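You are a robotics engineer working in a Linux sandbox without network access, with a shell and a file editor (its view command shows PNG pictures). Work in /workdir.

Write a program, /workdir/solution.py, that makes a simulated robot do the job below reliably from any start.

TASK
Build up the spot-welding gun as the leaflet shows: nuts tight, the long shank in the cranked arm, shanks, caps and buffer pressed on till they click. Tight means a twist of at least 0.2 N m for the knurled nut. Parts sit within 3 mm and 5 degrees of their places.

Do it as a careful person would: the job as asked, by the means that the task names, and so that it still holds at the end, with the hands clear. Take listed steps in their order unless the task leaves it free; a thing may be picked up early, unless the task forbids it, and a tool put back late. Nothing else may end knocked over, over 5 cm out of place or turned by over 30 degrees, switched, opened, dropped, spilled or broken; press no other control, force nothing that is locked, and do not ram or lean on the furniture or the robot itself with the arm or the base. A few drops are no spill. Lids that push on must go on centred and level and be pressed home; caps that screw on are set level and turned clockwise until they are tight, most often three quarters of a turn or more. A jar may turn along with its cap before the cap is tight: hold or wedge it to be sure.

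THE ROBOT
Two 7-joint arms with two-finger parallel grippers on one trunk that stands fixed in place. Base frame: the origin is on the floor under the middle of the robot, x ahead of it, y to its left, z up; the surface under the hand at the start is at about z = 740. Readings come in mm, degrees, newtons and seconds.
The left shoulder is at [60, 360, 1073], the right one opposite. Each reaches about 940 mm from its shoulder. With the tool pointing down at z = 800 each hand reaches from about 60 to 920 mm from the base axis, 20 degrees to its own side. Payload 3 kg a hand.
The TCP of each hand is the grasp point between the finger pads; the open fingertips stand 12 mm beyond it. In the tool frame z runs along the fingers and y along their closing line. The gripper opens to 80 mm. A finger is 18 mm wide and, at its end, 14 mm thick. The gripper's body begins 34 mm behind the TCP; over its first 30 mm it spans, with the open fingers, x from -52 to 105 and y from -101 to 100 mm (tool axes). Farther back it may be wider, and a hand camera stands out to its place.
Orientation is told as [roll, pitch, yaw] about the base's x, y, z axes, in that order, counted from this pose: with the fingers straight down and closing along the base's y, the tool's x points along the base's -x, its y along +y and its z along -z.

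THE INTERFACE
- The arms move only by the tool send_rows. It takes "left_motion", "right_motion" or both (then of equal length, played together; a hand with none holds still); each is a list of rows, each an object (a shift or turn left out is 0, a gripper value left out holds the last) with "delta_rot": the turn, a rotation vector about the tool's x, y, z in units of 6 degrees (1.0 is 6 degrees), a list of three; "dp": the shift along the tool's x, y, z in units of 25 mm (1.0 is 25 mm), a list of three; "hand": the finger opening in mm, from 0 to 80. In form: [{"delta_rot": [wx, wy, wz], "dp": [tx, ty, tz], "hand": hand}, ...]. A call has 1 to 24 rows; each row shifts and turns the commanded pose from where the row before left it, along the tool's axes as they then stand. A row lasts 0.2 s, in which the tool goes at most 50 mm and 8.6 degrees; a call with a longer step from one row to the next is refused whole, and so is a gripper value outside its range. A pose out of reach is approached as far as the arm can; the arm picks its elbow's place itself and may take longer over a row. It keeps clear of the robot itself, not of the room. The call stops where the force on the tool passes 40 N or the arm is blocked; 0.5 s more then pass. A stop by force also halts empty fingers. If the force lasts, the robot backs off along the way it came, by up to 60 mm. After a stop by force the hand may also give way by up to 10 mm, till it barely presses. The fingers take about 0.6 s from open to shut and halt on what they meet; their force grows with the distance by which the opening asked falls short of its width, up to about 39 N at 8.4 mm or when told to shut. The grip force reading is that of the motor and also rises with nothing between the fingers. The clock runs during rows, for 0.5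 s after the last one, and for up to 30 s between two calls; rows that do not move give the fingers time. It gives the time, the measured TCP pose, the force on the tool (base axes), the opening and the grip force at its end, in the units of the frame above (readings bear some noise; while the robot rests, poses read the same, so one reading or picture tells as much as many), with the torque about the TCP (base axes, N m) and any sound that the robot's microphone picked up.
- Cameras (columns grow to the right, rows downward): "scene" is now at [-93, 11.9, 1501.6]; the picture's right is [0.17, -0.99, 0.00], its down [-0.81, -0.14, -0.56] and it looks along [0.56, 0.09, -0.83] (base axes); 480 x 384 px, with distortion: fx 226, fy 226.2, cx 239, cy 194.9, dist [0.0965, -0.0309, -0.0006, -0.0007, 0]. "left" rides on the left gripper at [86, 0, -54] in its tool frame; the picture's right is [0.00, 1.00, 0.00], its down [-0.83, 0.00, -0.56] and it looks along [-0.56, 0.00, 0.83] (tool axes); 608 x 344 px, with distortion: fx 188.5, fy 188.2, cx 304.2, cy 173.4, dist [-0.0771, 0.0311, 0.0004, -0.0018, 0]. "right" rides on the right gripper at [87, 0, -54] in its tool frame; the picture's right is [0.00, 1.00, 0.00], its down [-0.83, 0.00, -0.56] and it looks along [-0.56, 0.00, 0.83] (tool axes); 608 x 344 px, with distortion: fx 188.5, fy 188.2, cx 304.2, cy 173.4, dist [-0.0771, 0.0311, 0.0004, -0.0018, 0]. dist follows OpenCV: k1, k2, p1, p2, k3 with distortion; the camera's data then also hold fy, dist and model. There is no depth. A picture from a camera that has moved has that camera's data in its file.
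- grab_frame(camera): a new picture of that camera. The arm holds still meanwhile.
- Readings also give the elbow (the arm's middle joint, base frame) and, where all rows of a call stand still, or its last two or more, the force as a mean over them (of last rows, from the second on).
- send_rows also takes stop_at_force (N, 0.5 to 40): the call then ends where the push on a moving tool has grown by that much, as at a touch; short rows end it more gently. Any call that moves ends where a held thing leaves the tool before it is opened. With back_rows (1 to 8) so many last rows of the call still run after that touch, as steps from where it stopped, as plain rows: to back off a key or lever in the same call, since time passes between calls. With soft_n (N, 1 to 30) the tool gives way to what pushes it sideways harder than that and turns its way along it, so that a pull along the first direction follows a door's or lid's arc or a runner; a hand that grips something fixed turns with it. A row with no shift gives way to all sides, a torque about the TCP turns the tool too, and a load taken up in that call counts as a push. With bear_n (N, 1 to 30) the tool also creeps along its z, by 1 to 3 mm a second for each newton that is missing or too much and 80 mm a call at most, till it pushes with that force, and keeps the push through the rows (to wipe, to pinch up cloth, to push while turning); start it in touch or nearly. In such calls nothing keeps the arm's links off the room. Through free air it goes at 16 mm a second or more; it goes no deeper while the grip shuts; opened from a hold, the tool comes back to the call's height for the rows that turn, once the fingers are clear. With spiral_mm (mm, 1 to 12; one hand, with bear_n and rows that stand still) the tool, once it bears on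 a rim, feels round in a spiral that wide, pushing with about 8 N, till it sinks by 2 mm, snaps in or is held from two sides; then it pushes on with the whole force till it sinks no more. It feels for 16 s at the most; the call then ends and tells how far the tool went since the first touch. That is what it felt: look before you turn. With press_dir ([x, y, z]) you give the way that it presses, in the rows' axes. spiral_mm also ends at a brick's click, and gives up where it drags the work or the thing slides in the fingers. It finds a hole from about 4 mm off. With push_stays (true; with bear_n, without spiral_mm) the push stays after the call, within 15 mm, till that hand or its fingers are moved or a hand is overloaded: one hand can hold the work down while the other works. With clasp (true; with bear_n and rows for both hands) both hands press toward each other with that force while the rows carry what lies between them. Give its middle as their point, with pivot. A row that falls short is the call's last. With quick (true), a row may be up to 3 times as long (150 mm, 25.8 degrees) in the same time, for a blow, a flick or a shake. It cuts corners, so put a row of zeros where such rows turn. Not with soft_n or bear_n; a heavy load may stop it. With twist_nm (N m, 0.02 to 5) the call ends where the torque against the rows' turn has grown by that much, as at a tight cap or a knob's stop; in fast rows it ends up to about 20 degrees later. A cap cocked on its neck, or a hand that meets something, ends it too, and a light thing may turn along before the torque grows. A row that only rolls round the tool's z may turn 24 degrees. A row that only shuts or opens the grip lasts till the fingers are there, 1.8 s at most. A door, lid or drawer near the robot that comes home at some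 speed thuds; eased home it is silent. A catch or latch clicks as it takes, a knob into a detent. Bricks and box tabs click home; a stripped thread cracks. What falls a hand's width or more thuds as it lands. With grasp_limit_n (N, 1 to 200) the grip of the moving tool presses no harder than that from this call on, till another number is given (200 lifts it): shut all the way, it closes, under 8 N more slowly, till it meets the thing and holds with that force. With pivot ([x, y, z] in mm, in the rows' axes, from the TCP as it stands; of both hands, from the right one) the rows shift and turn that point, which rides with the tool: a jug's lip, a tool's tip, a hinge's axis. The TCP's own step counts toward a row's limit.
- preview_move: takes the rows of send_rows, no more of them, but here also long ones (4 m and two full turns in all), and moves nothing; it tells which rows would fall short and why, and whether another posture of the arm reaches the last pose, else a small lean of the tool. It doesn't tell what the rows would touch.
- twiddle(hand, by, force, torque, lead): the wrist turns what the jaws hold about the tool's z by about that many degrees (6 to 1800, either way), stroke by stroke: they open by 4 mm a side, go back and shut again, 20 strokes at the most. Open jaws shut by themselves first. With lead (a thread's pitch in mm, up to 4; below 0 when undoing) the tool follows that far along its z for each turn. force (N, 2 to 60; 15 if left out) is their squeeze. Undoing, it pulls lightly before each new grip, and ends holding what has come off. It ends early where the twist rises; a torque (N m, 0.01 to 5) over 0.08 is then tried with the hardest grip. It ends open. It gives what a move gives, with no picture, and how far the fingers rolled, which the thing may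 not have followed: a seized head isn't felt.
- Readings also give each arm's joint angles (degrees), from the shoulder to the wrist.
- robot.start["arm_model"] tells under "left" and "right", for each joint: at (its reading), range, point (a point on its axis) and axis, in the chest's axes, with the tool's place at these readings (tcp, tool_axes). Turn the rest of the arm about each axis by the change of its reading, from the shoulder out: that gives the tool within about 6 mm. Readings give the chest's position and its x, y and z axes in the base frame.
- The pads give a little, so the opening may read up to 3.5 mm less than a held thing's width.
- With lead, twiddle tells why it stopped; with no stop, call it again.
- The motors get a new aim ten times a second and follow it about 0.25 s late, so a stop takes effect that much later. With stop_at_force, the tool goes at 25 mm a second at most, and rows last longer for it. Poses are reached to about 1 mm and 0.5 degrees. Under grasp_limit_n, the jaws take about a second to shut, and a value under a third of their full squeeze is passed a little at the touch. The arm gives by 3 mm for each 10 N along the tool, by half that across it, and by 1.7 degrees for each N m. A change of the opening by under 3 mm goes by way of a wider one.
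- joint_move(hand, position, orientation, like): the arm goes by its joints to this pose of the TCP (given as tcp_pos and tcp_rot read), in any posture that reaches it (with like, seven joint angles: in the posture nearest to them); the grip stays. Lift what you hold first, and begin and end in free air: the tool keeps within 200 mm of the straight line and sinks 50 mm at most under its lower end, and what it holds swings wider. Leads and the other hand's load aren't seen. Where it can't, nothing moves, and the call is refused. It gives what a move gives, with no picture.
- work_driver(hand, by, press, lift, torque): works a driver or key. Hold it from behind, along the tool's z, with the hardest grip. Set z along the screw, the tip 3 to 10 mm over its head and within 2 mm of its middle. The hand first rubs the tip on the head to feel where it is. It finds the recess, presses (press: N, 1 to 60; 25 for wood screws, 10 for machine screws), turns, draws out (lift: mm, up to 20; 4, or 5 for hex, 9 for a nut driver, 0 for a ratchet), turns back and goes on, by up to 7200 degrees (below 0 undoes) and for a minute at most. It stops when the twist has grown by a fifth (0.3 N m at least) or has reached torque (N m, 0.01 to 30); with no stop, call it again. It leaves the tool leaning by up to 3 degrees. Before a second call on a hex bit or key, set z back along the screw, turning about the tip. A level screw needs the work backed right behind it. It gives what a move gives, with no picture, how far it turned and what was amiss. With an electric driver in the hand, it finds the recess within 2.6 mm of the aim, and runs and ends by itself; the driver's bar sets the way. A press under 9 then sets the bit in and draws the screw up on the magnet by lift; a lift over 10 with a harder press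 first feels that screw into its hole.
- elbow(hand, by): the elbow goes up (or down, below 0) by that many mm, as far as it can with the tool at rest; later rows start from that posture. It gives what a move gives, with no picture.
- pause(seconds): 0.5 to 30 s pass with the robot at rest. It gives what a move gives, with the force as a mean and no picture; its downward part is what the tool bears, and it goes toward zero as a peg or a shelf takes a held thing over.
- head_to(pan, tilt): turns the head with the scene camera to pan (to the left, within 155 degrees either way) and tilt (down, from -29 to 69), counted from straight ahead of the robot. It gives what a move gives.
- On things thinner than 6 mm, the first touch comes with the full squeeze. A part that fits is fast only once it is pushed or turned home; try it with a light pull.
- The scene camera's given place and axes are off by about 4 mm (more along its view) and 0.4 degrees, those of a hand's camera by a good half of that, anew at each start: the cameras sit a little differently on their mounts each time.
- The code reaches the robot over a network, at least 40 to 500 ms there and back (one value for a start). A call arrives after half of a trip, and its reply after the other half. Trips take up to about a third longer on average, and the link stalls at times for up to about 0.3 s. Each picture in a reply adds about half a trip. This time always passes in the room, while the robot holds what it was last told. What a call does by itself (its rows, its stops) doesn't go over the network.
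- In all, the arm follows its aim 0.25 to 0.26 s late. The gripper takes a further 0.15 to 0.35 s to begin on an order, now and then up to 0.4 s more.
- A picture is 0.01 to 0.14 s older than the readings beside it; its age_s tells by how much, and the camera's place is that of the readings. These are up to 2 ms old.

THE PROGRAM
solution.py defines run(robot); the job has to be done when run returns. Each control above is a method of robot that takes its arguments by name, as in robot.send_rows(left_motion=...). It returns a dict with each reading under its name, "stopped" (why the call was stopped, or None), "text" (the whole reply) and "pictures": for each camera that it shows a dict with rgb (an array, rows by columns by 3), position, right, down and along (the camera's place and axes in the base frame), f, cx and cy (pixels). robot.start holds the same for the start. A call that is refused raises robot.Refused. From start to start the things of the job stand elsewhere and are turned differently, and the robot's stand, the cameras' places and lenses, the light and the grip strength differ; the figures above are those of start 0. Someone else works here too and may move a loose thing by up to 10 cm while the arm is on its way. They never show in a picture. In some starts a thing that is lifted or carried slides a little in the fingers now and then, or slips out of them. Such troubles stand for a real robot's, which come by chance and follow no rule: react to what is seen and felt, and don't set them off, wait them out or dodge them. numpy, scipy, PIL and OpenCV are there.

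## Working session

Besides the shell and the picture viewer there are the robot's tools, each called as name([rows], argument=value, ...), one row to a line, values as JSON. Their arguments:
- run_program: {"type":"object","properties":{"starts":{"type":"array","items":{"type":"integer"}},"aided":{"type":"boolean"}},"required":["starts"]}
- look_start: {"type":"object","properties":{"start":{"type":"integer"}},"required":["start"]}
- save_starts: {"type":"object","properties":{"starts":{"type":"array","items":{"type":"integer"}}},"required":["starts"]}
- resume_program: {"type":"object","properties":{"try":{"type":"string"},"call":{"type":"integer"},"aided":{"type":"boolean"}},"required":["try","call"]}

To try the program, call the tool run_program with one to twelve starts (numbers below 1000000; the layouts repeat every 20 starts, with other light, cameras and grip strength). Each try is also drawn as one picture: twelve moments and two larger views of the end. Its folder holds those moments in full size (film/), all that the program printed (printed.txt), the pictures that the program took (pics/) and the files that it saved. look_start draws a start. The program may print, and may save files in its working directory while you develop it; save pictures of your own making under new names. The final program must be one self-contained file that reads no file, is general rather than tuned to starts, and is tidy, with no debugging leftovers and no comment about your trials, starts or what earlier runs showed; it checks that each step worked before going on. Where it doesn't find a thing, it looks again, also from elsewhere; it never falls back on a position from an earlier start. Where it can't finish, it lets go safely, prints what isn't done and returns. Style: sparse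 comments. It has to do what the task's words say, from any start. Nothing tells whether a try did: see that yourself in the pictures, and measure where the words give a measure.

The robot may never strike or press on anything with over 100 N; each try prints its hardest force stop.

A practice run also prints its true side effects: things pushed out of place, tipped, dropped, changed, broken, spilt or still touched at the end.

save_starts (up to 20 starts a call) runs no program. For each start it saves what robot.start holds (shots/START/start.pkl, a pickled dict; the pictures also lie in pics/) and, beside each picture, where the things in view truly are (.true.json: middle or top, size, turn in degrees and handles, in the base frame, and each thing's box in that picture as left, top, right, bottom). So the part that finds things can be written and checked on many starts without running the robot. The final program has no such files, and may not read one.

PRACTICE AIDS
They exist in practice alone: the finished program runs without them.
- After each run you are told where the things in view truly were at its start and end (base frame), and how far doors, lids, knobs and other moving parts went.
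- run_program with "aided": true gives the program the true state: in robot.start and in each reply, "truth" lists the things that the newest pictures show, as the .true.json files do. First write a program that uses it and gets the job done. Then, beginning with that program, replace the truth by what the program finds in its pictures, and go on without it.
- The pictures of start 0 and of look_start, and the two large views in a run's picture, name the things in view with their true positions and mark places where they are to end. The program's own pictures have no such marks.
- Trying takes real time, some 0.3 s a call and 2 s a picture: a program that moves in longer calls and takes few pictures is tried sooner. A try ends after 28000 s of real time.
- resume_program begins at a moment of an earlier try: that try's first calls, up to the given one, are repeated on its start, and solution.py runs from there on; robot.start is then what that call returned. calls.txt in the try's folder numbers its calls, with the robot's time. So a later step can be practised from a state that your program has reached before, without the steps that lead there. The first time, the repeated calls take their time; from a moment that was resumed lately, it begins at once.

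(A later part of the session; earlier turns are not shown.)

```bash
cd /workdir; python lg.py 015 | cut -c1-170 | grep -v "^ choose\|SURVEY" | head -330 | awk '/^==/{n=0} {n++; if(n<=42) print}'
```

```text
== 015_start21
STEP 0 straight arm t82.7 pic20
 !hold p23 True [-0.4 0.1 2.1] [0.6 1.3 0.4]  <T[0.6 -0.3 1.4] t3 y1>
 !push failed calls 18 at [-0.5 -0.8 18.8] drop 0 misses  [] pitch 9
 !hold p24 True [0.5 0.4 1.5] [1.0 13.1 0.2]  <T[-0.0 1.0 0.0] t16 y0>
 !bring failed gap 15.6
 !set_down
 !search straight arm [498.5 725.2 751.8]
 !review 3 last p27 forgot [] found ['straight arm [498.9 724.4 749.9] t0 <T[0.1 0.6 0.1] t0 y-0>'] missing []
STEP 7 large bush t644.9 pic57
 !push calls 35 at [-0.2 0.7 3.3] drop 3 misses [0.3 0.5] [] pitch 0
STEP 9 pin t755.9 pic66
 !hold p70 True [-11.2 -0.2 -1.0] [0.0 -45.1 -0.1]  <T[-10.5 3.1 -0.8] t2>
 !seen [72, 73, 74] h4.2 q0.56  <T[-3.2 -12.3 13.3] t66>
 !not fast []
END calls 536 pics 75 sim 820.5 real 1321 cpu 82 MB 266
== 015_start22
STEP 0 straight arm t76.1 pic20
 !travel failed right [446.8 110.1 858.5] [322.5 58.3 840.6] None
 !bring failed gap 0.0
 !search straight arm [322.5 58.3 775.0]
 !review 3 last p25 forgot [] found [] missing ['straight arm']
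 !review 8 last p30 forgot [] found [] missing ['straight arm']
 !review 26 last p48 forgot [] found ['straight arm [337.3 68.4 750.6] t0 <T[-3.3 -0.4 -0.6] t0 y-2>'] missing []
 !search straight arm [322.6 42.5 750.7]
 !unwind left [-60.4 -28.1 118.2 148.3 56.7 30.0 7.9]
 !review 3 last p52 forgot [] found ['straight arm [333.4 66.8 750.2] t0 <T[0.6 0.2 -0.2] t0 y-1>'] missing []
STEP 7 large bush t712.8 pic82
 !set_down
 !search large bush [351.4 -99.7 753.5]
 !review 3 last p87 forgot [] found ['large bush [351.4 -100.0 752.3] t180 <T[-0.4 -0.0 -0.3] t180>'] missing []
 !set_down
 !search large bush [399.3 350.1 756.4]
 !unwind left [-68.7 -15.2 78.5 161.2 35.5 26.5 -25.0]
 !review 3 last p92 forgot [] found ['large bush [404.7 345.5 751.8] t73 <T[-0.7 -0.5 -0.8] t73>'] missing []
 !set_down
 !search large bush [451.0 299.8 753.4]
 !unwind left [-70.8 16.2 73.8 151.2 -34.3 28.5 25.0]
 !review 3 last p97 forgot [] found ['large bush [451.3 299.8 752.0] t0 <T[-0.3 0.2 -0.0] t0>'] missing []
 !push calls 52 at [0.2 0.5 3.3] drop 3 misses [0.3 0.2] [0.3 0.6] [0.2 0.4] [0.1 0.2] [-0.0 0.4] [] pitch 0
STEP 9 pin t1025.4 pic106
 !hold p110 True [-10.7 0.0 -1.4] [-0.0 -44.1 -0.1]  <T[-9.3 -5.7 -2.3] t1>
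 !seen [112, 113, 114] h2.9 q0.45  <T[-6.4 10.8 10.8] t55>
 !not fast []
END calls 646 pics 115 sim 1099.5 real 1759 cpu 174 MB 266
== 015_start23
STEP 6 cranked arm t512.3 pic45
 !travel failed left [568.6 181.6 864.3] [327.6 496.5 808.6] None
 !bring failed gap 0.2
 !search cranked arm [327.6 496.5 775.0]
 !review 3 last p50 forgot [] found ['cranked arm [347.2 530.2 760.8] t0 <T[0.8 -0.2 -0.8] t0 y-0>'] missing []
 !travel failed left [568.6 181.9 864.9] [540.7 282.5 854.2] stopped in row 12 (left hand): the held thing left the tool; the commanded pose is now the measured one
 !bring failed gap 0.0
 !search cranked arm [540.7 282.5 775.0]
 !review 3 last p55 forgot [] found [] missing ['cranked arm']
 !review 8 last p60 forgot [] found ['cranked arm [418.6 439.6 760.5] t0 <T[1.4 0.4 -0.5] t0 y-0>'] missing []
 !hold p63 True [-0.4 -1.1 23.9] [-2.0 36.4 1.7]  <T[-7.3 -9.1 -8.8] t42 y5>
 !bring failed gap 32.2
 !set_down
 !search cranked arm [426.4 625.6 767.0]
 !review 3 last p66 forgot [] found ['cranked arm [425.2 631.3 760.3] t0 <T[-0.2 0.7 -0.3] t0 y0>'] missing []
 !hold p69 True [-1.7 -0.3 27.5] [1.3 -39.3 -1.0]  <T[-1.4 -5.7 0.3] t34 y-3>
 !bring failed gap 31.9
 !set_down
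 !search cranked arm [426.6 625.0 767.2]
 !review 3 last p72 forgot [] found ['cranked arm [431.1 628.2 759.9] t0 <T[-0.1 0.8 0.1] t0 y0>'] missing []
 !hold p75 True [-2.4 -0.3 28.0] [1.4 -40.6 -0.6]  <T[-1.9 -5.7 0.3] t35 y-3>
 !bring failed gap 32.2
 !set_down
 !search cranked arm [425.6 625.3 766.6]
 !review 3 last p78 forgot [] found ['cranked arm [430.4 628.7 760.2] t0 <T[0.6 0.3 -0.2] t0 y-0>'] missing []
 !hold p81 True [2.4 1.4 13.0] [1.7 -15.5 1.1]  <T[-6.6 -9.9 -15.5] t34 y5>
 !bring failed gap 32.2
 !set_down
 !search cranked arm [425.0 625.3 762.6]
 !review 3 last p84 forgot [] found ['cranked arm [431.7 626.8 759.8] t0 <T[0.3 0.2 0.2] t0 y0>'] missing []
 !hold p87 True [0.3 -0.2 4.0] [-0.3 -5.1 -0.4]  <T[1.0 -1.1 -0.4] t5 y-1>
 !bring failed gap 32.6
 !set_down
 !search cranked arm [425.2 624.7 762.8]
 !review 3 last p90 forgot [] found ['cranked arm [427.9 625.7 760.1] t0 <T[0.1 0.3 -0.1] t0 y-0>'] missing []
 !hold p93 True [-1.4 0.1 27.5] [2.0 -40.7 -0.3]  <T[-3.2 -9.3 -2.4] t32 y-5>
 !bring failed gap 31.3
 !set_down
 !search cranked arm [426.7 625.9 773.6]
 !unwind left [38.4 22.4 -73.0 143.2 38.6 36.1 45.1]
 !review 3 last p96 forgot [] found ['cranked arm [431.9 629.5 760.2] t0 <T[0.1 0.5 -0.2] t0 y-0>'] missing []
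== 015_start24
STEP 0 straight arm t90.4 pic20
 !set_down
 !search clamp plate [700.8 574.6 745.1]
 !review 3 last p25 forgot [] found ['clamp plate [700.6 575.7 745.4] t0 <T[-1.6 0.3 -0.4] t0 y-0>'] missing []
 !push failed calls 20 at [1.2 -0.7 24.3] drop 0 misses  [] pitch 1
 !hold p29 True [-0.6 0.1 1.8] [0.2 3.9 -0.2]  <T[-0.1 1.5 -0.3] t4 y1>
STEP 1 clamp plate t261.1 pic31
 !push calls 28 at [2.3 0.4 0.5] drop 0 misses [-0.2 0.0] [] pitch 0
STEP 9 pin t885.5 pic65
 !push calls 26 at [-0.5 -0.2 2.3] drop 0 misses [0.8 -0.2] [] pitch 7
STEP 10 side plate t976.8 pic71
 !unwind right [136.1 19.4 -73.8 145.7 35.1 33.5 24.2]
STEP 12 nut t1195.7 pic79
 !unwind right [97.1 59.2 -136.5 159.6 37.8 74.6 -78.7]
 !unwind right [128.2 -33.9 -100.8 153.3 -63.1 38.2 67.4]
 !unwind right [158.3 -51.5 -111.0 115.8 -58.8 58.4 32.8]
STEP 13 shunt t1458.8 pic83
 !unwind right [153.3 -69.6 -101.0 114.7 -75.3 71.9 -142.0]
 !hold p86 True [1.8 -0.2 -1.0] [-0.2 0.1 -1.8]  <T[-1.1 0.1 -1.5] t0 y0>
STEP 19 cap t2157.9 pic110
 !push failed calls 15 at [-0.3 -0.8 -7.6] drop 0 misses  ['snap', 'pop'] pitch 0
 !seen [115, 116, 117] h-0.4 q0.51 
END calls 1251 pics 117 sim 2308.5 real 3717 cpu 128 MB 265
== 015_start25
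STEP 0 straight arm t79.7 pic20
 !set_down
 !search side plate [350.5 74.4 745.9]
 !review 3 last p25 forgot [] found ['side plate [350.6 74.0 744.9] t0 <T[-0.6 1.0 0.1] t0 y-0>'] missing []
STEP 1 clamp plate t208.0 pic30
 !travel failed left [446.6 196.2 861.1] [568.1 426.7 839.0] None
 !bring failed gap 0.2
 !search clamp plate [568.1 426.7 775.0]
 !review 3 last p35 forgot [] found ['clamp plate [569.3 430.8 744.3] t0 <T[-1.3 0.2 0.7] t180 y-0>'] missing []
STEP 7 large bush t639.0 pic60
 !set_down
 !search large bush [325.0 -100.6 752.9]
 !review 3 last p65 forgot [] found ['large bush [324.9 -100.0 752.0] t0 <T[-0.9 1.0 -0.0] t0>'] missing []
STEP 12 nut t1024.7 pic87
 !push calls 19 at [-0.2 1.5 8.2] drop 0 misses [0.3 0.6] [] pitch 0
STEP 13 shunt t1177.2 pic91
 !hold p94 True [-0.2 -0.3 1.5] [3.3 1.1 -0.1]  <T[-0.2 5.3 0.6] t0 y3>
 !push calls 37 at [-0.4 -1.1 4.5] drop 0 misses [-0.5 0.6] [0.7 -0.9] [] pitch 3
 !not flat
 !push failed calls 13 at [0.1 0.6 4.7] drop 0 misses  [] pitch 4
 !set_down
 !search shunt [350.3 75.8 749.0]
 !review 3 last p99 forgot [] found ['shunt [347.6 78.9 748.0] t0 <T[-0.6 1.1 -1.0] t0 y-0>'] missing []
 !unwind right [-157.8 67.9 128.8 158.2 -46.9 82.4 -4.7]
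 !unwind right [156.1 -65.2 -95.5 134.5 -74.8 69.2 -19.1]
 !unwind right [163.5 -83.5 -91.7 92.0 -83.7 87.8 35.5]
 !travel failed right [503.1 238.4 852.7] [584.9 66.8 909.1] None
 !bring failed gap 16.0
 !set_down
 !unwind right [163.6 -82.5 -90.9 91.6 -82.6 88.6 35.8]
 !search shunt [349.6 72.7 748.0]
 !unwind right [163.6 -93.2 -95.9 125.3 -96.0 87.0 49.4]
 !unwind right [163.7 -64.7 -102.6 123.0 -73.9 66.6 44.4]
 !unwind right [163.5 -65.0 -101.4 126.0 -75.3 66.9 -27.4]
 !review 3 last p104 forgot [] found ['shunt [349.1 75.1 747.6] t0 <T[-0.1 -0.1 -0.6] t0 y0>'] missing []
 !unwind right [164.0 -48.8 -109.9 127.1 -62.5 53.0 112.8]
 !hold p107 True [0.1 0.6 -2.0] [1.5 -0.6 0.5]  <T[0.3 1.9 -2.5] t0 y2>
 !push calls 50 at [3.4 -0.0 2.6] drop 0 misses [0.8 0.1] [-1.5 0.3] [-0.0 -0.9] [-0.2 0.7] [1.6 1.2] [0.7 -1.3] [-2.1 -0.8] [0.2 2.5] [] pitch 1
 !hold p108 True [-1.6 0.6 -1.6] [2.9 15.7 -0.7]  <T[0.1 1.7 8.4] t14 y2>
 !not flat
 !bring failed gap 15.9
== 015_start27
STEP 5 sleeve t488.1 pic41
 !search sleeve [862.5 147.6 749.3]
 !review 3 last p45 forgot [] found ['sleeve [861.3 146.5 749.6] t89 <T[0.7 -0.5 -0.6] t90>'] missing []
 !take failed
 !set_down
 !search sleeve [550.5 51.7 750.0]
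 !review 3 last p50 forgot [] found ['sleeve [551.3 51.4 749.9] t89 <T[-0.3 0.6 -0.9] t90>'] missing []
STEP 7 large bush t722.6 pic59
 !push calls 32 at [-0.3 0.8 3.6] drop 3 misses [0.4 0.3] [] pitch 0
STEP 8 small bush t797.2 pic63
 !travel failed left [806.0 232.4 842.9] [846.4 -7.8 876.7] None
 !bring failed gap 0.0
 !search small bush [846.4 -7.8 775.0]
 !review 3 last p69 forgot [] found ['small bush [751.9 40.0 747.0] t0 <T[-2.9 2.0 0.0] t180>'] missing []
 !search small bush [751.9 40.0 747.0]
 !review 3 last p74 forgot [] found ['small bush [752.8 42.4 746.9] t180 <T[-0.8 -0.4 0.1] t180>'] missing []
 !take failed
 !set_down
 !search small bush [551.5 151.7 747.9]
 !review 3 last p80 forgot [] found ['small bush [551.3 151.1 746.9] t180'] missing []
 !set_down
 !search small bush [549.5 149.4 747.7]
 !review 3 last p86 forgot [] found ['small bush [548.6 149.0 746.9] t180'] missing []
 !set_down
 !search small bush [553.2 149.4 747.8]
 !review 3 last p92 forgot [] found ['small bush [552.8 150.0 747.0] t180 <T[-0.8 0.0 0.0] t180>'] missing []
 !set_down
 !search small bush [549.0 149.3 748.0]
 !review 3 last p98 forgot [] found ['small bush [548.5 150.3 747.0] t180'] missing []
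 !set_down
 !search small bush [551.8 149.8 748.2]
 !review 3 last p104 forgot [] found ['small bush [551.4 149.3 746.9] t180 <T[-0.4 -0.3 0.1] t180>'] missing []
 !set_down
 !search small bush [549.8 149.8 748.1]
 !review 3 last p110 forgot [] found ['small bush [549.8 149.4 747.0] t180'] missing []
 !set_down
 !search small bush [551.8 149.1 747.9]
 !review 3 last p116 forgot [] found ['small bush [550.9 149.9 747.0] t180 <T[0.1 0.1 0.0] t180>'] missing []
 !set_down
 !search small bush [551.2 149.8 748.3]
 !review 3 last p122 forgot [] found ['small bush [551.1 149.5 746.9] t180 <T[-0.1 -0.5 0.1] t180>'] missing []
== 015_start29
STEP 0 straight arm t77.8 pic20
 !set_down
 !search nut [374.3 -150.6 748.0]
 !review 3 last p25 forgot [] found ['nut [373.1 -150.4 746.7] t0 <T[-0.1 -0.6 0.3] t0>'] missing []
STEP 4 washer t445.9 pic42
 !travel failed left [547.6 90.2 861.2] [547.3 90.0 862.7] stopped in row 8 (left hand): the held thing left the tool; the commanded pose is now the measured one
 !bring failed gap 0.0
 !search washer [547.3 90.0 775.0]
 !review 3 last p47 forgot [] found ['washer [534.3 -25.1 762.3] t0 <T[-1.3 0.1 -0.3] t0>'] missing []
END calls 292 pics 47 sim 492.4 real 901 cpu 74 MB 265
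== 015_start30
STEP 0 straight arm t90.4 pic20
 !set_down
 !search nut [447.9 -148.9 748.0]
 !review 3 last p25 forgot [] found ['nut [448.3 -147.7 747.1] t0 <T[-0.3 0.7 -0.1] t0>'] missing []
STEP 6 cranked arm t592.9 pic50
 !search cranked arm [514.9 677.4 760.2]
 !review 3 last p54 forgot [] found [] missing ['cranked arm']
 !review 8 last p59 forgot [] found ['cranked arm [531.7 770.4 760.4] t0 <T[0.3 0.6 -0.4] t0 y0>'] missing []
 !take failed
STEP 7 large bush t683.8 pic64
 !set_down
 !search large bush [424.7 151.2 752.4]
 !review 3 last p69 forgot [] found ['large bush [426.0 150.6 752.1] t0 <T[-0.0 1.4 -0.1] t0>'] missing []
STEP 8 small bush t807.3 pic73
 !bring failed gap 18.8
 !set_down
 !search small bush [450.1 276.5 747.4]
 !review 3 last p79 forgot [] found ['small bush [450.7 276.0 747.1] t0 <T[-0.7 1.0 -0.1] t0>'] missing []
STEP 10 side plate t951.6 pic89
 !search side plate [432.8 161.8 745.4]
 !review 3 last p93 forgot [] found ['side plate [436.6 162.3 745.0] t0 <T[-0.6 0.7 -0.0] t0 y0>'] missing []
STEP 13 shunt t1370.0 pic105
 !search shunt [718.2 493.0 747.6]
 !review 3 last p109 forgot [] found ['shunt [719.2 488.5 747.7] t0 <T[-0.2 0.5 -0.7] t0 y0>'] missing []
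 !hold p112 True [0.2 0.8 -1.4] [1.8 -0.6 0.1]  <T[-0.6 0.9 -1.7] t0 y0>
 !hold p113 True [-0.0 0.2 -1.6] [2.0 -0.6 0.0]  <T[-0.4 -0.1 -2.4] t0 y1>
STEP 19 cap t2028.0 pic136
 !push failed calls 18 at [-0.2 0.3 -7.7] drop 0 misses  ['snap'] pitch 1
 !seen [141, 142, 143] h0.4 q0.13 
 !search cap [635.2 414.1 775.0]
 !review 3 last p146 forgot [] found [] missing ['cap']
 !review 8 last p151 forgot [] found [] missing ['cap']
 !review 26 last p169 forgot [] found [] missing ['cap']
 !unwind left [-140.0 -61.6 112.2 90.4 59.5 70.6 39.7]
 !review 44 last p187 forgot [] found [] missing ['cap']
 !not fast ['snap', 'pop', 'snap']
 !search cap [611.1 -77.6 739.9]
 !review 3 last p190 forgot [] found [] missing ['cap']
```

```bash
cd /workdir; ls; wc -l src/*.py; cat build.sh; ls -d */ | head -50
```

```text
__pycache__
acc.py
acc2.py
ba.py
bak
build.sh
c1.py
c2.py
c3.py
cal0.pkl
com.py
com2.py
dev.py
dry.py
fake.py
fix.pkl
g1.py
g2.py
g3.py
g4.py
g5.py
hook.py
lay.py
lg.py
m.py
o0
o1
pics
plan_view.py
plot.py
post.py
pr.py
prof.out
replay.out
replay.py
runs
shots
solution.py
sp.py
src
start0
sub.py
t.py
tl.py
top.py
tr.py
up.py
v
x1.py
x2.py
x3.py
x4.py
x5.py
x6.py
x7.py
x8.py
xh.py
xlib.py
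   262 src/a_geom.py
   114 src/b_model.py
   181 src/c_view.py
   194 src/d_arm.py
   421 src/e_plan.py
    42 src/f_move.py
   107 src/g_find.py
   229 src/h_parts.py
    53 src/k_steps.py
   152 src/m_job.py
   127 src/n_hands.py
   345 src/p_fit.py
  2227 total
cat src/[a-y]_*.py > solution.py; [ "$1" = final ] || cat hook.py $1 >> solution.py; python -m py_compile solution.py && wc -l solution.py
__pycache__/
bak/
pics/
runs/
shots/
src/
start0/
v/
```

```bash
cd /workdir; cat src/a_geom.py src/b_model.py
```

```text
"""Builds up the spot-welding gun in the order of its leaflet. Lengths in mm, angles in degrees."""
import collections
import contextlib
import functools
import itertools
import math
import re
from types import SimpleNamespace

import cv2
import numpy as np
from scipy.spatial import ConvexHull
from scipy.spatial.transform import Rotation

X, Y, Z = np.eye(3)
BENCH_LEVEL = 740


# ---------------------------------------------------------------- poses

def shift(*p):
    T = np.eye(4)
    T[:3, 3] = np.ravel(p)
    return T


def turn(axis, angle=1.0):
    T = np.eye(4)
    T[:3, :3] = Rotation.from_rotvec(np.radians(angle) * np.asarray(axis, float)).as_matrix()
    return T


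def twist(v):
    return shift(v[:3]) @ turn(v[3:6])


def inv(T):
    out = np.eye(4)
    out[:3, :3] = T[:3, :3].T
    out[:3, 3] = -T[:3, :3].T @ T[:3, 3]
    return out


def apply(T, P):
    return np.asarray(P, float) @ T[:3, :3].T + T[:3, 3]


def rotvec(T):
    return np.degrees(Rotation.from_matrix(T[:3, :3]).as_rotvec())


def norm(v):
    return np.sqrt(np.einsum('...i,...i', v, v))


def unit(v):
    return v / np.maximum(norm(v), 1e-9)[..., None]


def sideways(v, axis):
    return v - (v @ axis) * axis


def angle_between(a, b):
    return np.degrees(np.arccos(np.clip(unit(a) @ unit(b), -1, 1)))


def heading(v):
    return np.degrees(np.arctan2(v[1], v[0]))


def wrap(a, period=360):
    return (a + period / 2) % period - period / 2


def turned_about(T, point, axis, angle=1.0):
    return shift(point) @ turn(axis, angle) @ shift(-np.asarray(point, float)) @ T


def between(A, B, t):
    T = A @ turn(rotvec(inv(A) @ B), t)
    T[:3, 3] = (1 - t) * A[:3, 3] + t * B[:3, 3]
    return T


def apart(A, B):
    """How far two poses differ, with a degree counted as 2 mm."""
    return norm((A - B)[:3, 3]) + 2 * norm(rotvec(inv(A) @ B))


def cheapest(options, count=None):
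    return sorted((o for o in options if o[0] < np.inf), key=lambda o: o[0])[:count]


def least(*options):
    return min(options, key=lambda o: o[0])


def climb(cost, start, vary, rounds):
    """Keeps each random change that lowers the cost; the changes get smaller as it goes."""
    best, chance = (cost(start), start), np.random.default_rng(0)
    for scale in np.linspace(1, 0.25, rounds):
        other = vary(best[1], scale * chance.normal(size=6))
        best = least(best, (cost(other), other))
    return best


def level_grid(x0, x1, y0, y1, z, step):
    x, y = np.meshgrid(np.arange(x0, x1 + 1e-6, step), np.arange(y0, y1 + 1e-6, step), indexing='ij')
    return np.stack([x, y, np.full_like(x, z)], -1)


# ---------------------------------------------------------------- shapes made of convex solids

def circle(x, y, r, n=24):
    a = (np.arange(n) + 0.5) * 2 * np.pi / n
    return np.c_[x + r * np.cos(a), y + r * np.sin(a)]


def prism(outline, z0, z1):
    return np.vstack([np.c_[outline, np.full(len(outline), z)] for z in (z0, z1)])


def box(x0, x1, y0, y1, z0, z1, r=0):
    corners = itertools.product((x0 + r, x1 - r), (y0 + r, y1 - r))
    return prism(np.vstack([circle(x, y, r, 16) if r else [(x, y)] for x, y in corners]), z0, z1)


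def post(x, y, r, z0, z1):
    return prism(circle(x, y, r), z0, z1)


def lathe(*profile):
    return np.vstack([np.c_[circle(0, 0, r), np.full(24, z)] for r, z in profile])


def rod(a, b, r):
    a, b = np.array(a, float), np.array(b, float)
    w = unit(b - a)
    u = unit(np.cross(w, Z))
    ring = circle(0, 0, r) @ np.array([u, np.cross(w, u)])
    return np.vstack([a + ring, b + ring])


def hole(centre, r, facing=Z):
    """The rim of a bore, as points, tangents and the normal of the face around it."""
    u = unit(np.cross(facing, (0.3, 0.5, 0.7)))
    ring = circle(0, 0, 1, max(16, int(4 * r))) @ np.array([u, np.cross(facing, u)])
    return centre + r * ring, np.cross(facing, ring), np.tile(facing, (len(ring), 1))


def bore(x, y, r, z0, z1):
    return [hole((x, y, z1), r), hole((x, y, z0), r, -Z)]


def outline_mark(corners, spacing=2.5):
    corners = np.array(corners, float)
    P, T = [], []
    for a, b in zip(corners, np.roll(corners, -1, 0)):
        n = int(norm(b - a) / spacing)
        P.append(a + np.outer((np.arange(n) + 0.5) / n, b - a))
        T.append(np.tile(unit(b - a), (n, 1)))
    return np.vstack(P), np.vstack(T), np.tile(Z, (sum(map(len, P)), 1))


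class Solid:
    """A convex hull with its face planes and points sampled along its edges."""

    def __init__(self, points, paint=None, spacing=2.0, edges=True):
        hull = ConvexHull(points)
        self.paint = paint
        self.points = hull.points[hull.vertices]
        self.centre = (self.points.min(0) + self.points.max(0)) / 2
        self.radius = norm(self.points - self.centre).max()
        self.planes = np.unique(hull.equations.round(5), axis=0)
        normals, rows = hull.equations[:, :3], []
        for i, k in itertools.product(range(len(normals)), range(3)):
            j = hull.neighbors[i, k]
            if j > i and normals[i] @ normals[j] < 0.9999:
                a, b = hull.points[np.delete(hull.simplices[i], k)]
                n = max(1, round(norm(b - a) / spacing))
                rest = np.tile(np.r_[unit(b - a), normals[i], normals[j]], (n, 1))
                rows.append(np.c_[a + np.outer((np.arange(n) + 0.5) / n, b - a), rest])
        self.edges = np.vstack(rows)[:None if edges else 0]

    def distance(self, P):
        """Signed distance; outside near a corner it is on the short side."""
        return (self.planes[:, :3] @ np.reshape(P, (-1, 3)).T + self.planes[:, 3:]).max(0)

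    def entry(self, eye, rays):
        """How far each ray from the eye goes before it enters the solid."""
        to_centre = self.centre - eye
        near = np.flatnonzero(rays @ to_centre > np.sqrt(max(to_centre @ to_centre - self.radius ** 2, 0)))
        slope = self.planes[:, :3] @ rays[near].T + 1e-12
        cut = -(self.planes[:, :3] @ eye + self.planes[:, 3] + 0.15)[:, None] / slope
        enter, leave = np.where(slope < 0, cut, 0).max(0), np.where(slope > 0, cut, np.inf).min(0)
        out = np.full(len(rays), np.inf)
        out[near] = np.where(enter < leave, enter, np.inf)
        return out


class Shape:
    def __init__(self, solids, marks=()):
        self.solids = solids
        rows = []
        for s in solids:
            keep = np.ones(len(s.edges), bool)
            for other in solids:
                if other is not s:
                    keep &= other.distance(s.edges[:, :3]) > 0.05
            rows.append(s.edges[keep])
        rows += [np.c_[P, T, N, N] for P, T, N in marks]
        self.P, self.T, self.N1, self.N2 = np.split(np.vstack(rows), 4, axis=1)
        facets = (self.N1 * self.N2).sum(1)
        self.crease = (facets < 0.6) | (facets > 0.99995)
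        self.points = np.vstack([s.points for s in solids])
        self.centre = (self.points.min(0) + self.points.max(0)) / 2
        self.radius = norm(self.points - self.centre).max()

    def distance(self, P):
        return np.min([s.distance(P) for s in self.solids], 0)

    def blocks(self, eye, P):
        rays = unit(P - eye)
        return np.min([s.entry(eye, rays) for s in self.solids], 0) < norm(P - eye)

    def visible_edges(self, eye):
        sight = eye - self.P
        front1, front2 = (np.einsum('ij,ij->i', N, sight) > 0 for N in (self.N1, self.N2))
        index = np.flatnonzero((front1 != front2) | (self.crease & front1))
        return index[~self.blocks(eye, self.P[index])]


class Bulk:
    """Placed convex solids, stacked for quick clearance tests."""

    def __init__(self, placed):
        self.corners = [np.c_[apply(T, s.points), np.ones(len(s.points))] for s, T in placed]
        self.faces = [s.planes @ inv(T) for s, T in placed]
        self.centres = np.array([T @ (*s.centre, 1) for s, T in placed])
        self.radii = np.array([s.radius for s, _ in placed])
        self.points, self.planes = np.vstack(self.corners), np.vstack(self.faces)
        self.first_plane = np.cumsum([0] + [len(f) for f in self.faces[:-1]])

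    def ball_gaps(self, other, T):
        return np.maximum.reduceat(other.centres @ (self.planes @ T).T, self.first_plane, 1) - other.radii[:, None]

    def clearance(self, other, T):
        """A lower bound on the distance to the other bulk at the pose T, up to 25."""
        back, nearest = inv(T), 25.0
        bounds = np.maximum(self.ball_gaps(other, T).T, other.ball_gaps(self, back))
        for k in np.argsort(bounds, None):
            i, j = divmod(k, len(other.radii))
            if bounds[i, j] >= nearest or nearest < -4:
                break
            gap = (other.corners[j] @ (self.faces[i] @ T).T).min(0).max()
            if gap < nearest:
                nearest = min(nearest, max(gap, (self.corners[i] @ (other.faces[j] @ back).T).min(0).max()))
        return nearest

    def lowest(self, T):
        return float((self.points @ T[2]).min())


# ---------------------------------------------------------------- the things on the bench
# Gun frame: origin on the bench under the pivot post, x toward the transformer, y toward the cylinder.
# Each part goes to its place along its own -z.

STUDS = {'clamp': (-6, -100, 81), 'pivot': (0, 0, 86), 'post': (64, 0, 86), 'terminal': (38, -54, 75)}
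CRANK_STUD = (-59.5, 32)
LINK = (8, 62)
FAR_LUG = (-97.7, 85.9)
PEG = (-44, 67)

GUN = Shape([
    Solid(box(-145.5, 169.5, -122, 87, 0, 9), 'steel'),
    Solid(box(-62, 165.5, -117, 83.2, 8, 20.5, 10), 'steel'),
    Solid(box(84, 161, -114, -36, 19, 72, 4), 'steel', edges=False),
    Solid(box(-40, 84.5, -113, -87.3, 19, 35), 'copper'),
    Solid(box(25, 84.5, -66.8, -41.3, 19, 55), 'copper'),
    Solid(box(-50, -34.2, -57.8, -40.2, 19, 55.3), 'white'),
    Solid(box(-135.9, -120.1, -109, -91.2, 8, 37.3), 'white'),
    Solid(box(-135.9, -120.1, 27, 44.8, 8, 37.3), 'white'),
    Solid(post(*LINK, 10.7, 35, 44.3), 'steel'),
    Solid(rod((17, 62, 39), (60, 62, 39), 4), 'steel', edges=False),
    Solid(box(59, 161, 44, 80, 19, 61), 'black', edges=False),
    *[Solid(post(x, 0, 14.7, 19, 29.8), 'steel') for x in (0, 64)],
    *[Solid(post(x, 0, 6, 29, 71), 'steel') for x in (0, 64)],
    *[Solid(post(x, y, 3.8, 31, z), 'steel', edges=False) for x, y, z in STUDS.values()],
    *[Solid(post(x, -100, 3, 31, 66), 'steel', edges=False) for x in (-28, 16)],
    Solid(post(*PEG, 3, 19, 47.5), 'steel', edges=False),
    *[Solid(post(-133.5, y, 7, 8, 14), 'steel', edges=False) for y in (-61, -1)],
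], [outline_mark([(100.8, -93.9, 72.8), (147, -93.9, 72.8), (147, -53.8, 72.8), (100.8, -53.8, 72.8)]),
    hole((*LINK, 44.3), 4.7)])

GUN_SPACE = Solid(box(-195, 170, -122, 87, 0, 90), edges=False)

CRADLES = (-72, -24, 24, 72)
TRAY = Shape([
    Solid(box(-95, 95, -94, 94, 0, 8), 'white'),
    *[Solid(box(x + dx - 1.2, x + dx + 1.2, -84, -37, 7, 11), 'steel', edges=False) for x in CRADLES for dx in (-7, 7)],
    *[Solid(post(x, y, r, 7, z), 'steel', edges=False) for x, y, r, z in
      ((-67, 66, 5.5, 20), (-67, 66, 9, 15), (0, 66, 5.5, 24), (67, 66, 5, 24), (-67, 4, 3.5, 20), (67, 4, 3, 14), (0, 4, 7, 28))],
])

LEAFLET = Shape([Solid([(x, y, z) for x in (-212, 212) for y, z in ((0, 0), (162, 263), (230, 0))])])


def bush_shape(flange, body, bore_r, height):
    return Shape([Solid(post(0, 0, flange, height - 4, height), 'copper'), Solid(post(0, 0, body, 0, height - 3), 'copper')],
                 bore(0, 0, bore_r, 0, height))


def shank_shape(body):
    return Shape([Solid(lathe((4.3, 0), (5.5, 2), (5.6, 16)), 'copper'), Solid(post(0, 0, 8, 15.3, 15.3 + body), 'copper'),
                  Solid(lathe((5.5, 15 + body), (5.4, 21 + body), (4.3, 22.7 + body)), 'copper')])


def three_holes(height):
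    return [rim for x, r in ((-22, 3.8), (0, 5), (22, 3.8)) for rim in bore(x, 0, r, 0, height)]


def shunt_shape():
    path = [(-33, 0), (-55, 0), (-70, 1.5), (-82.5, 6), (-91.5, 14.5), (-96.5, 27), (-97.7, 40), (-97.7, 53)]
    solids = [box(-23, 11.7, -10.8, 10.8, 0, 4.2, 3), box(-108.5, -86.9, 62.9, 97.6, 0, 4.2, 3),
              rod((-19, 0, 7), (-33.5, 0, 7), 7.3), rod((-97.7, 67, 7), (-97.7, 52.5, 7), 7.3)]
    for a, b in zip(np.array(path), path[1:]):
        solids.append(rod((*(a - unit(b - a)), 7), (*(b + unit(b - a)), 7), 6.7))
    return Shape([Solid(s, 'copper') for s in solids], bore(0, 0, 4.8, 0, 4.2) + bore(*FAR_LUG, 4.8, 0, 4.2))


SHAPES = {
    'straight arm': Shape([Solid(box(-32.7, 32.7, -12, 12, 0, 20, 2.5), 'copper'),
                           Solid(rod((-157, 0, 10), (-32, 0, 10), 8), 'copper'),
                           Solid(box(-180, -156.4, -12, 12, 0, 20), 'copper')],
                          three_holes(20) + [hole((-168.2, 12, 10), 6, Y)]),
    'clamp plate': Shape([Solid(box(-33, 33, -12, 12, 0, 10, 2.5), 'black')], three_holes(10)),
    'nut': Shape([Solid(post(0, 0, 12.6, 5, 14.6), 'brass'), Solid(post(0, 0, 8, 0, 6), 'brass')], bore(0, 0, 4.9, 0, 14.6)),
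    'buffer': Shape([Solid(lathe((9, 0), (9, 17), (7, 19)), 'black')], [hole((0, 0, 0), 3.6, -Z), hole((0, 0, 19), 7)]),
    'washer': Shape([Solid(post(0, 0, 17, 0, 4.8), 'copper')], bore(0, 0, 6.8, 0, 4.8)),
    'sleeve': Shape([Solid(post(0, 0, 9.8, 0, 30), 'grey')], bore(0, 0, 6.6, 0, 30)),
    'cranked arm': Shape([Solid(prism(np.vstack([circle(0, 0, 18.7), circle(-64.8, 36, 14)]), 0, 20), 'silver'),
                          Solid(prism(np.vstack([circle(0, 0, 12.4), circle(*LINK, 12.4)]), 10, 20), 'silver'),
                          Solid(rod((-163, 36, 10), (-66, 36, 10), 8), 'copper'),
                          Solid(box(-186, -162.4, 24, 48, 0, 20), 'copper'),
                          Solid(post(*CRANK_STUD, 3.8, 19, 40), 'steel')],
                         bore(0, 0, 9.6, 0, 20) + bore(*LINK, 6.5, 10, 20) + [hole((-174.2, 24, 10), 6, -Y)]),
    'large bush': bush_shape(15, 8.7, 6.4, 24),
    'small bush': bush_shape(10, 5.7, 4.5, 14),
    'pin': Shape([Solid(post(0, 0, 9, 27.5, 38), 'red'), Solid(post(0, 0, 3.9, 0, 28), 'steel')]),
    'side plate': Shape([Solid(prism(np.vstack([circle(-32, 0, 16), circle(32, 0, 16)]), 0, 9.8), 'green')],
                        bore(-32, 0, 6.5, 0, 9.8) + bore(32, 0, 6.5, 0, 9.8)),
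    'shunt': shunt_shape(),
    'short shank': shank_shape(14.6),
    'long shank': shank_shape(28.6),
    'cap': Shape([Solid(lathe((8, 0), (8, 13), (7.4, 16.5), (5.8, 19.7), (3, 22.3)), 'copper')], [hole((0, 0, 0), 5.8, -Z)]),
}


def finger_solids(gap):
    solids = []
    for side in (-1, 1):
        def section(half, inner, outer, z):
            return [(x, side * (gap / 2 + y), z) for x in (-half, half) for y in (inner, outer)]
        solids.append(section(9, 0, 14, 12) + section(9, 0, 15, -5))
        solids.append(section(9, 6, 15, -4) + section(10.5, 12, 27, -30) + section(10.5, 12, 27, -35))
        solids.append(section(10.5, 0, 27, -26) + section(10.5, 0, 27, -35))
    return [Solid(np.array(s, float), edges=False) for s in solids]


HAND_BODY = [Solid(s, edges=False) for s in (
    np.vstack([box(-19, 19, -90, 90, -35, -34), box(-24, 24, -103, 103, -55, -50), box(-32, 32, -103, 103, -130, -100)]),
    box(-52.5, -20, -17, 17, -78, -40),
    np.array([(x, y, z) for y in (-16, 16) for x, z in ((20, -84), (20, -106), (74, -58), (96, -45), (112, -68), (92, -86))]),
    post(0, 0, 62, -300, -125),
)]
```

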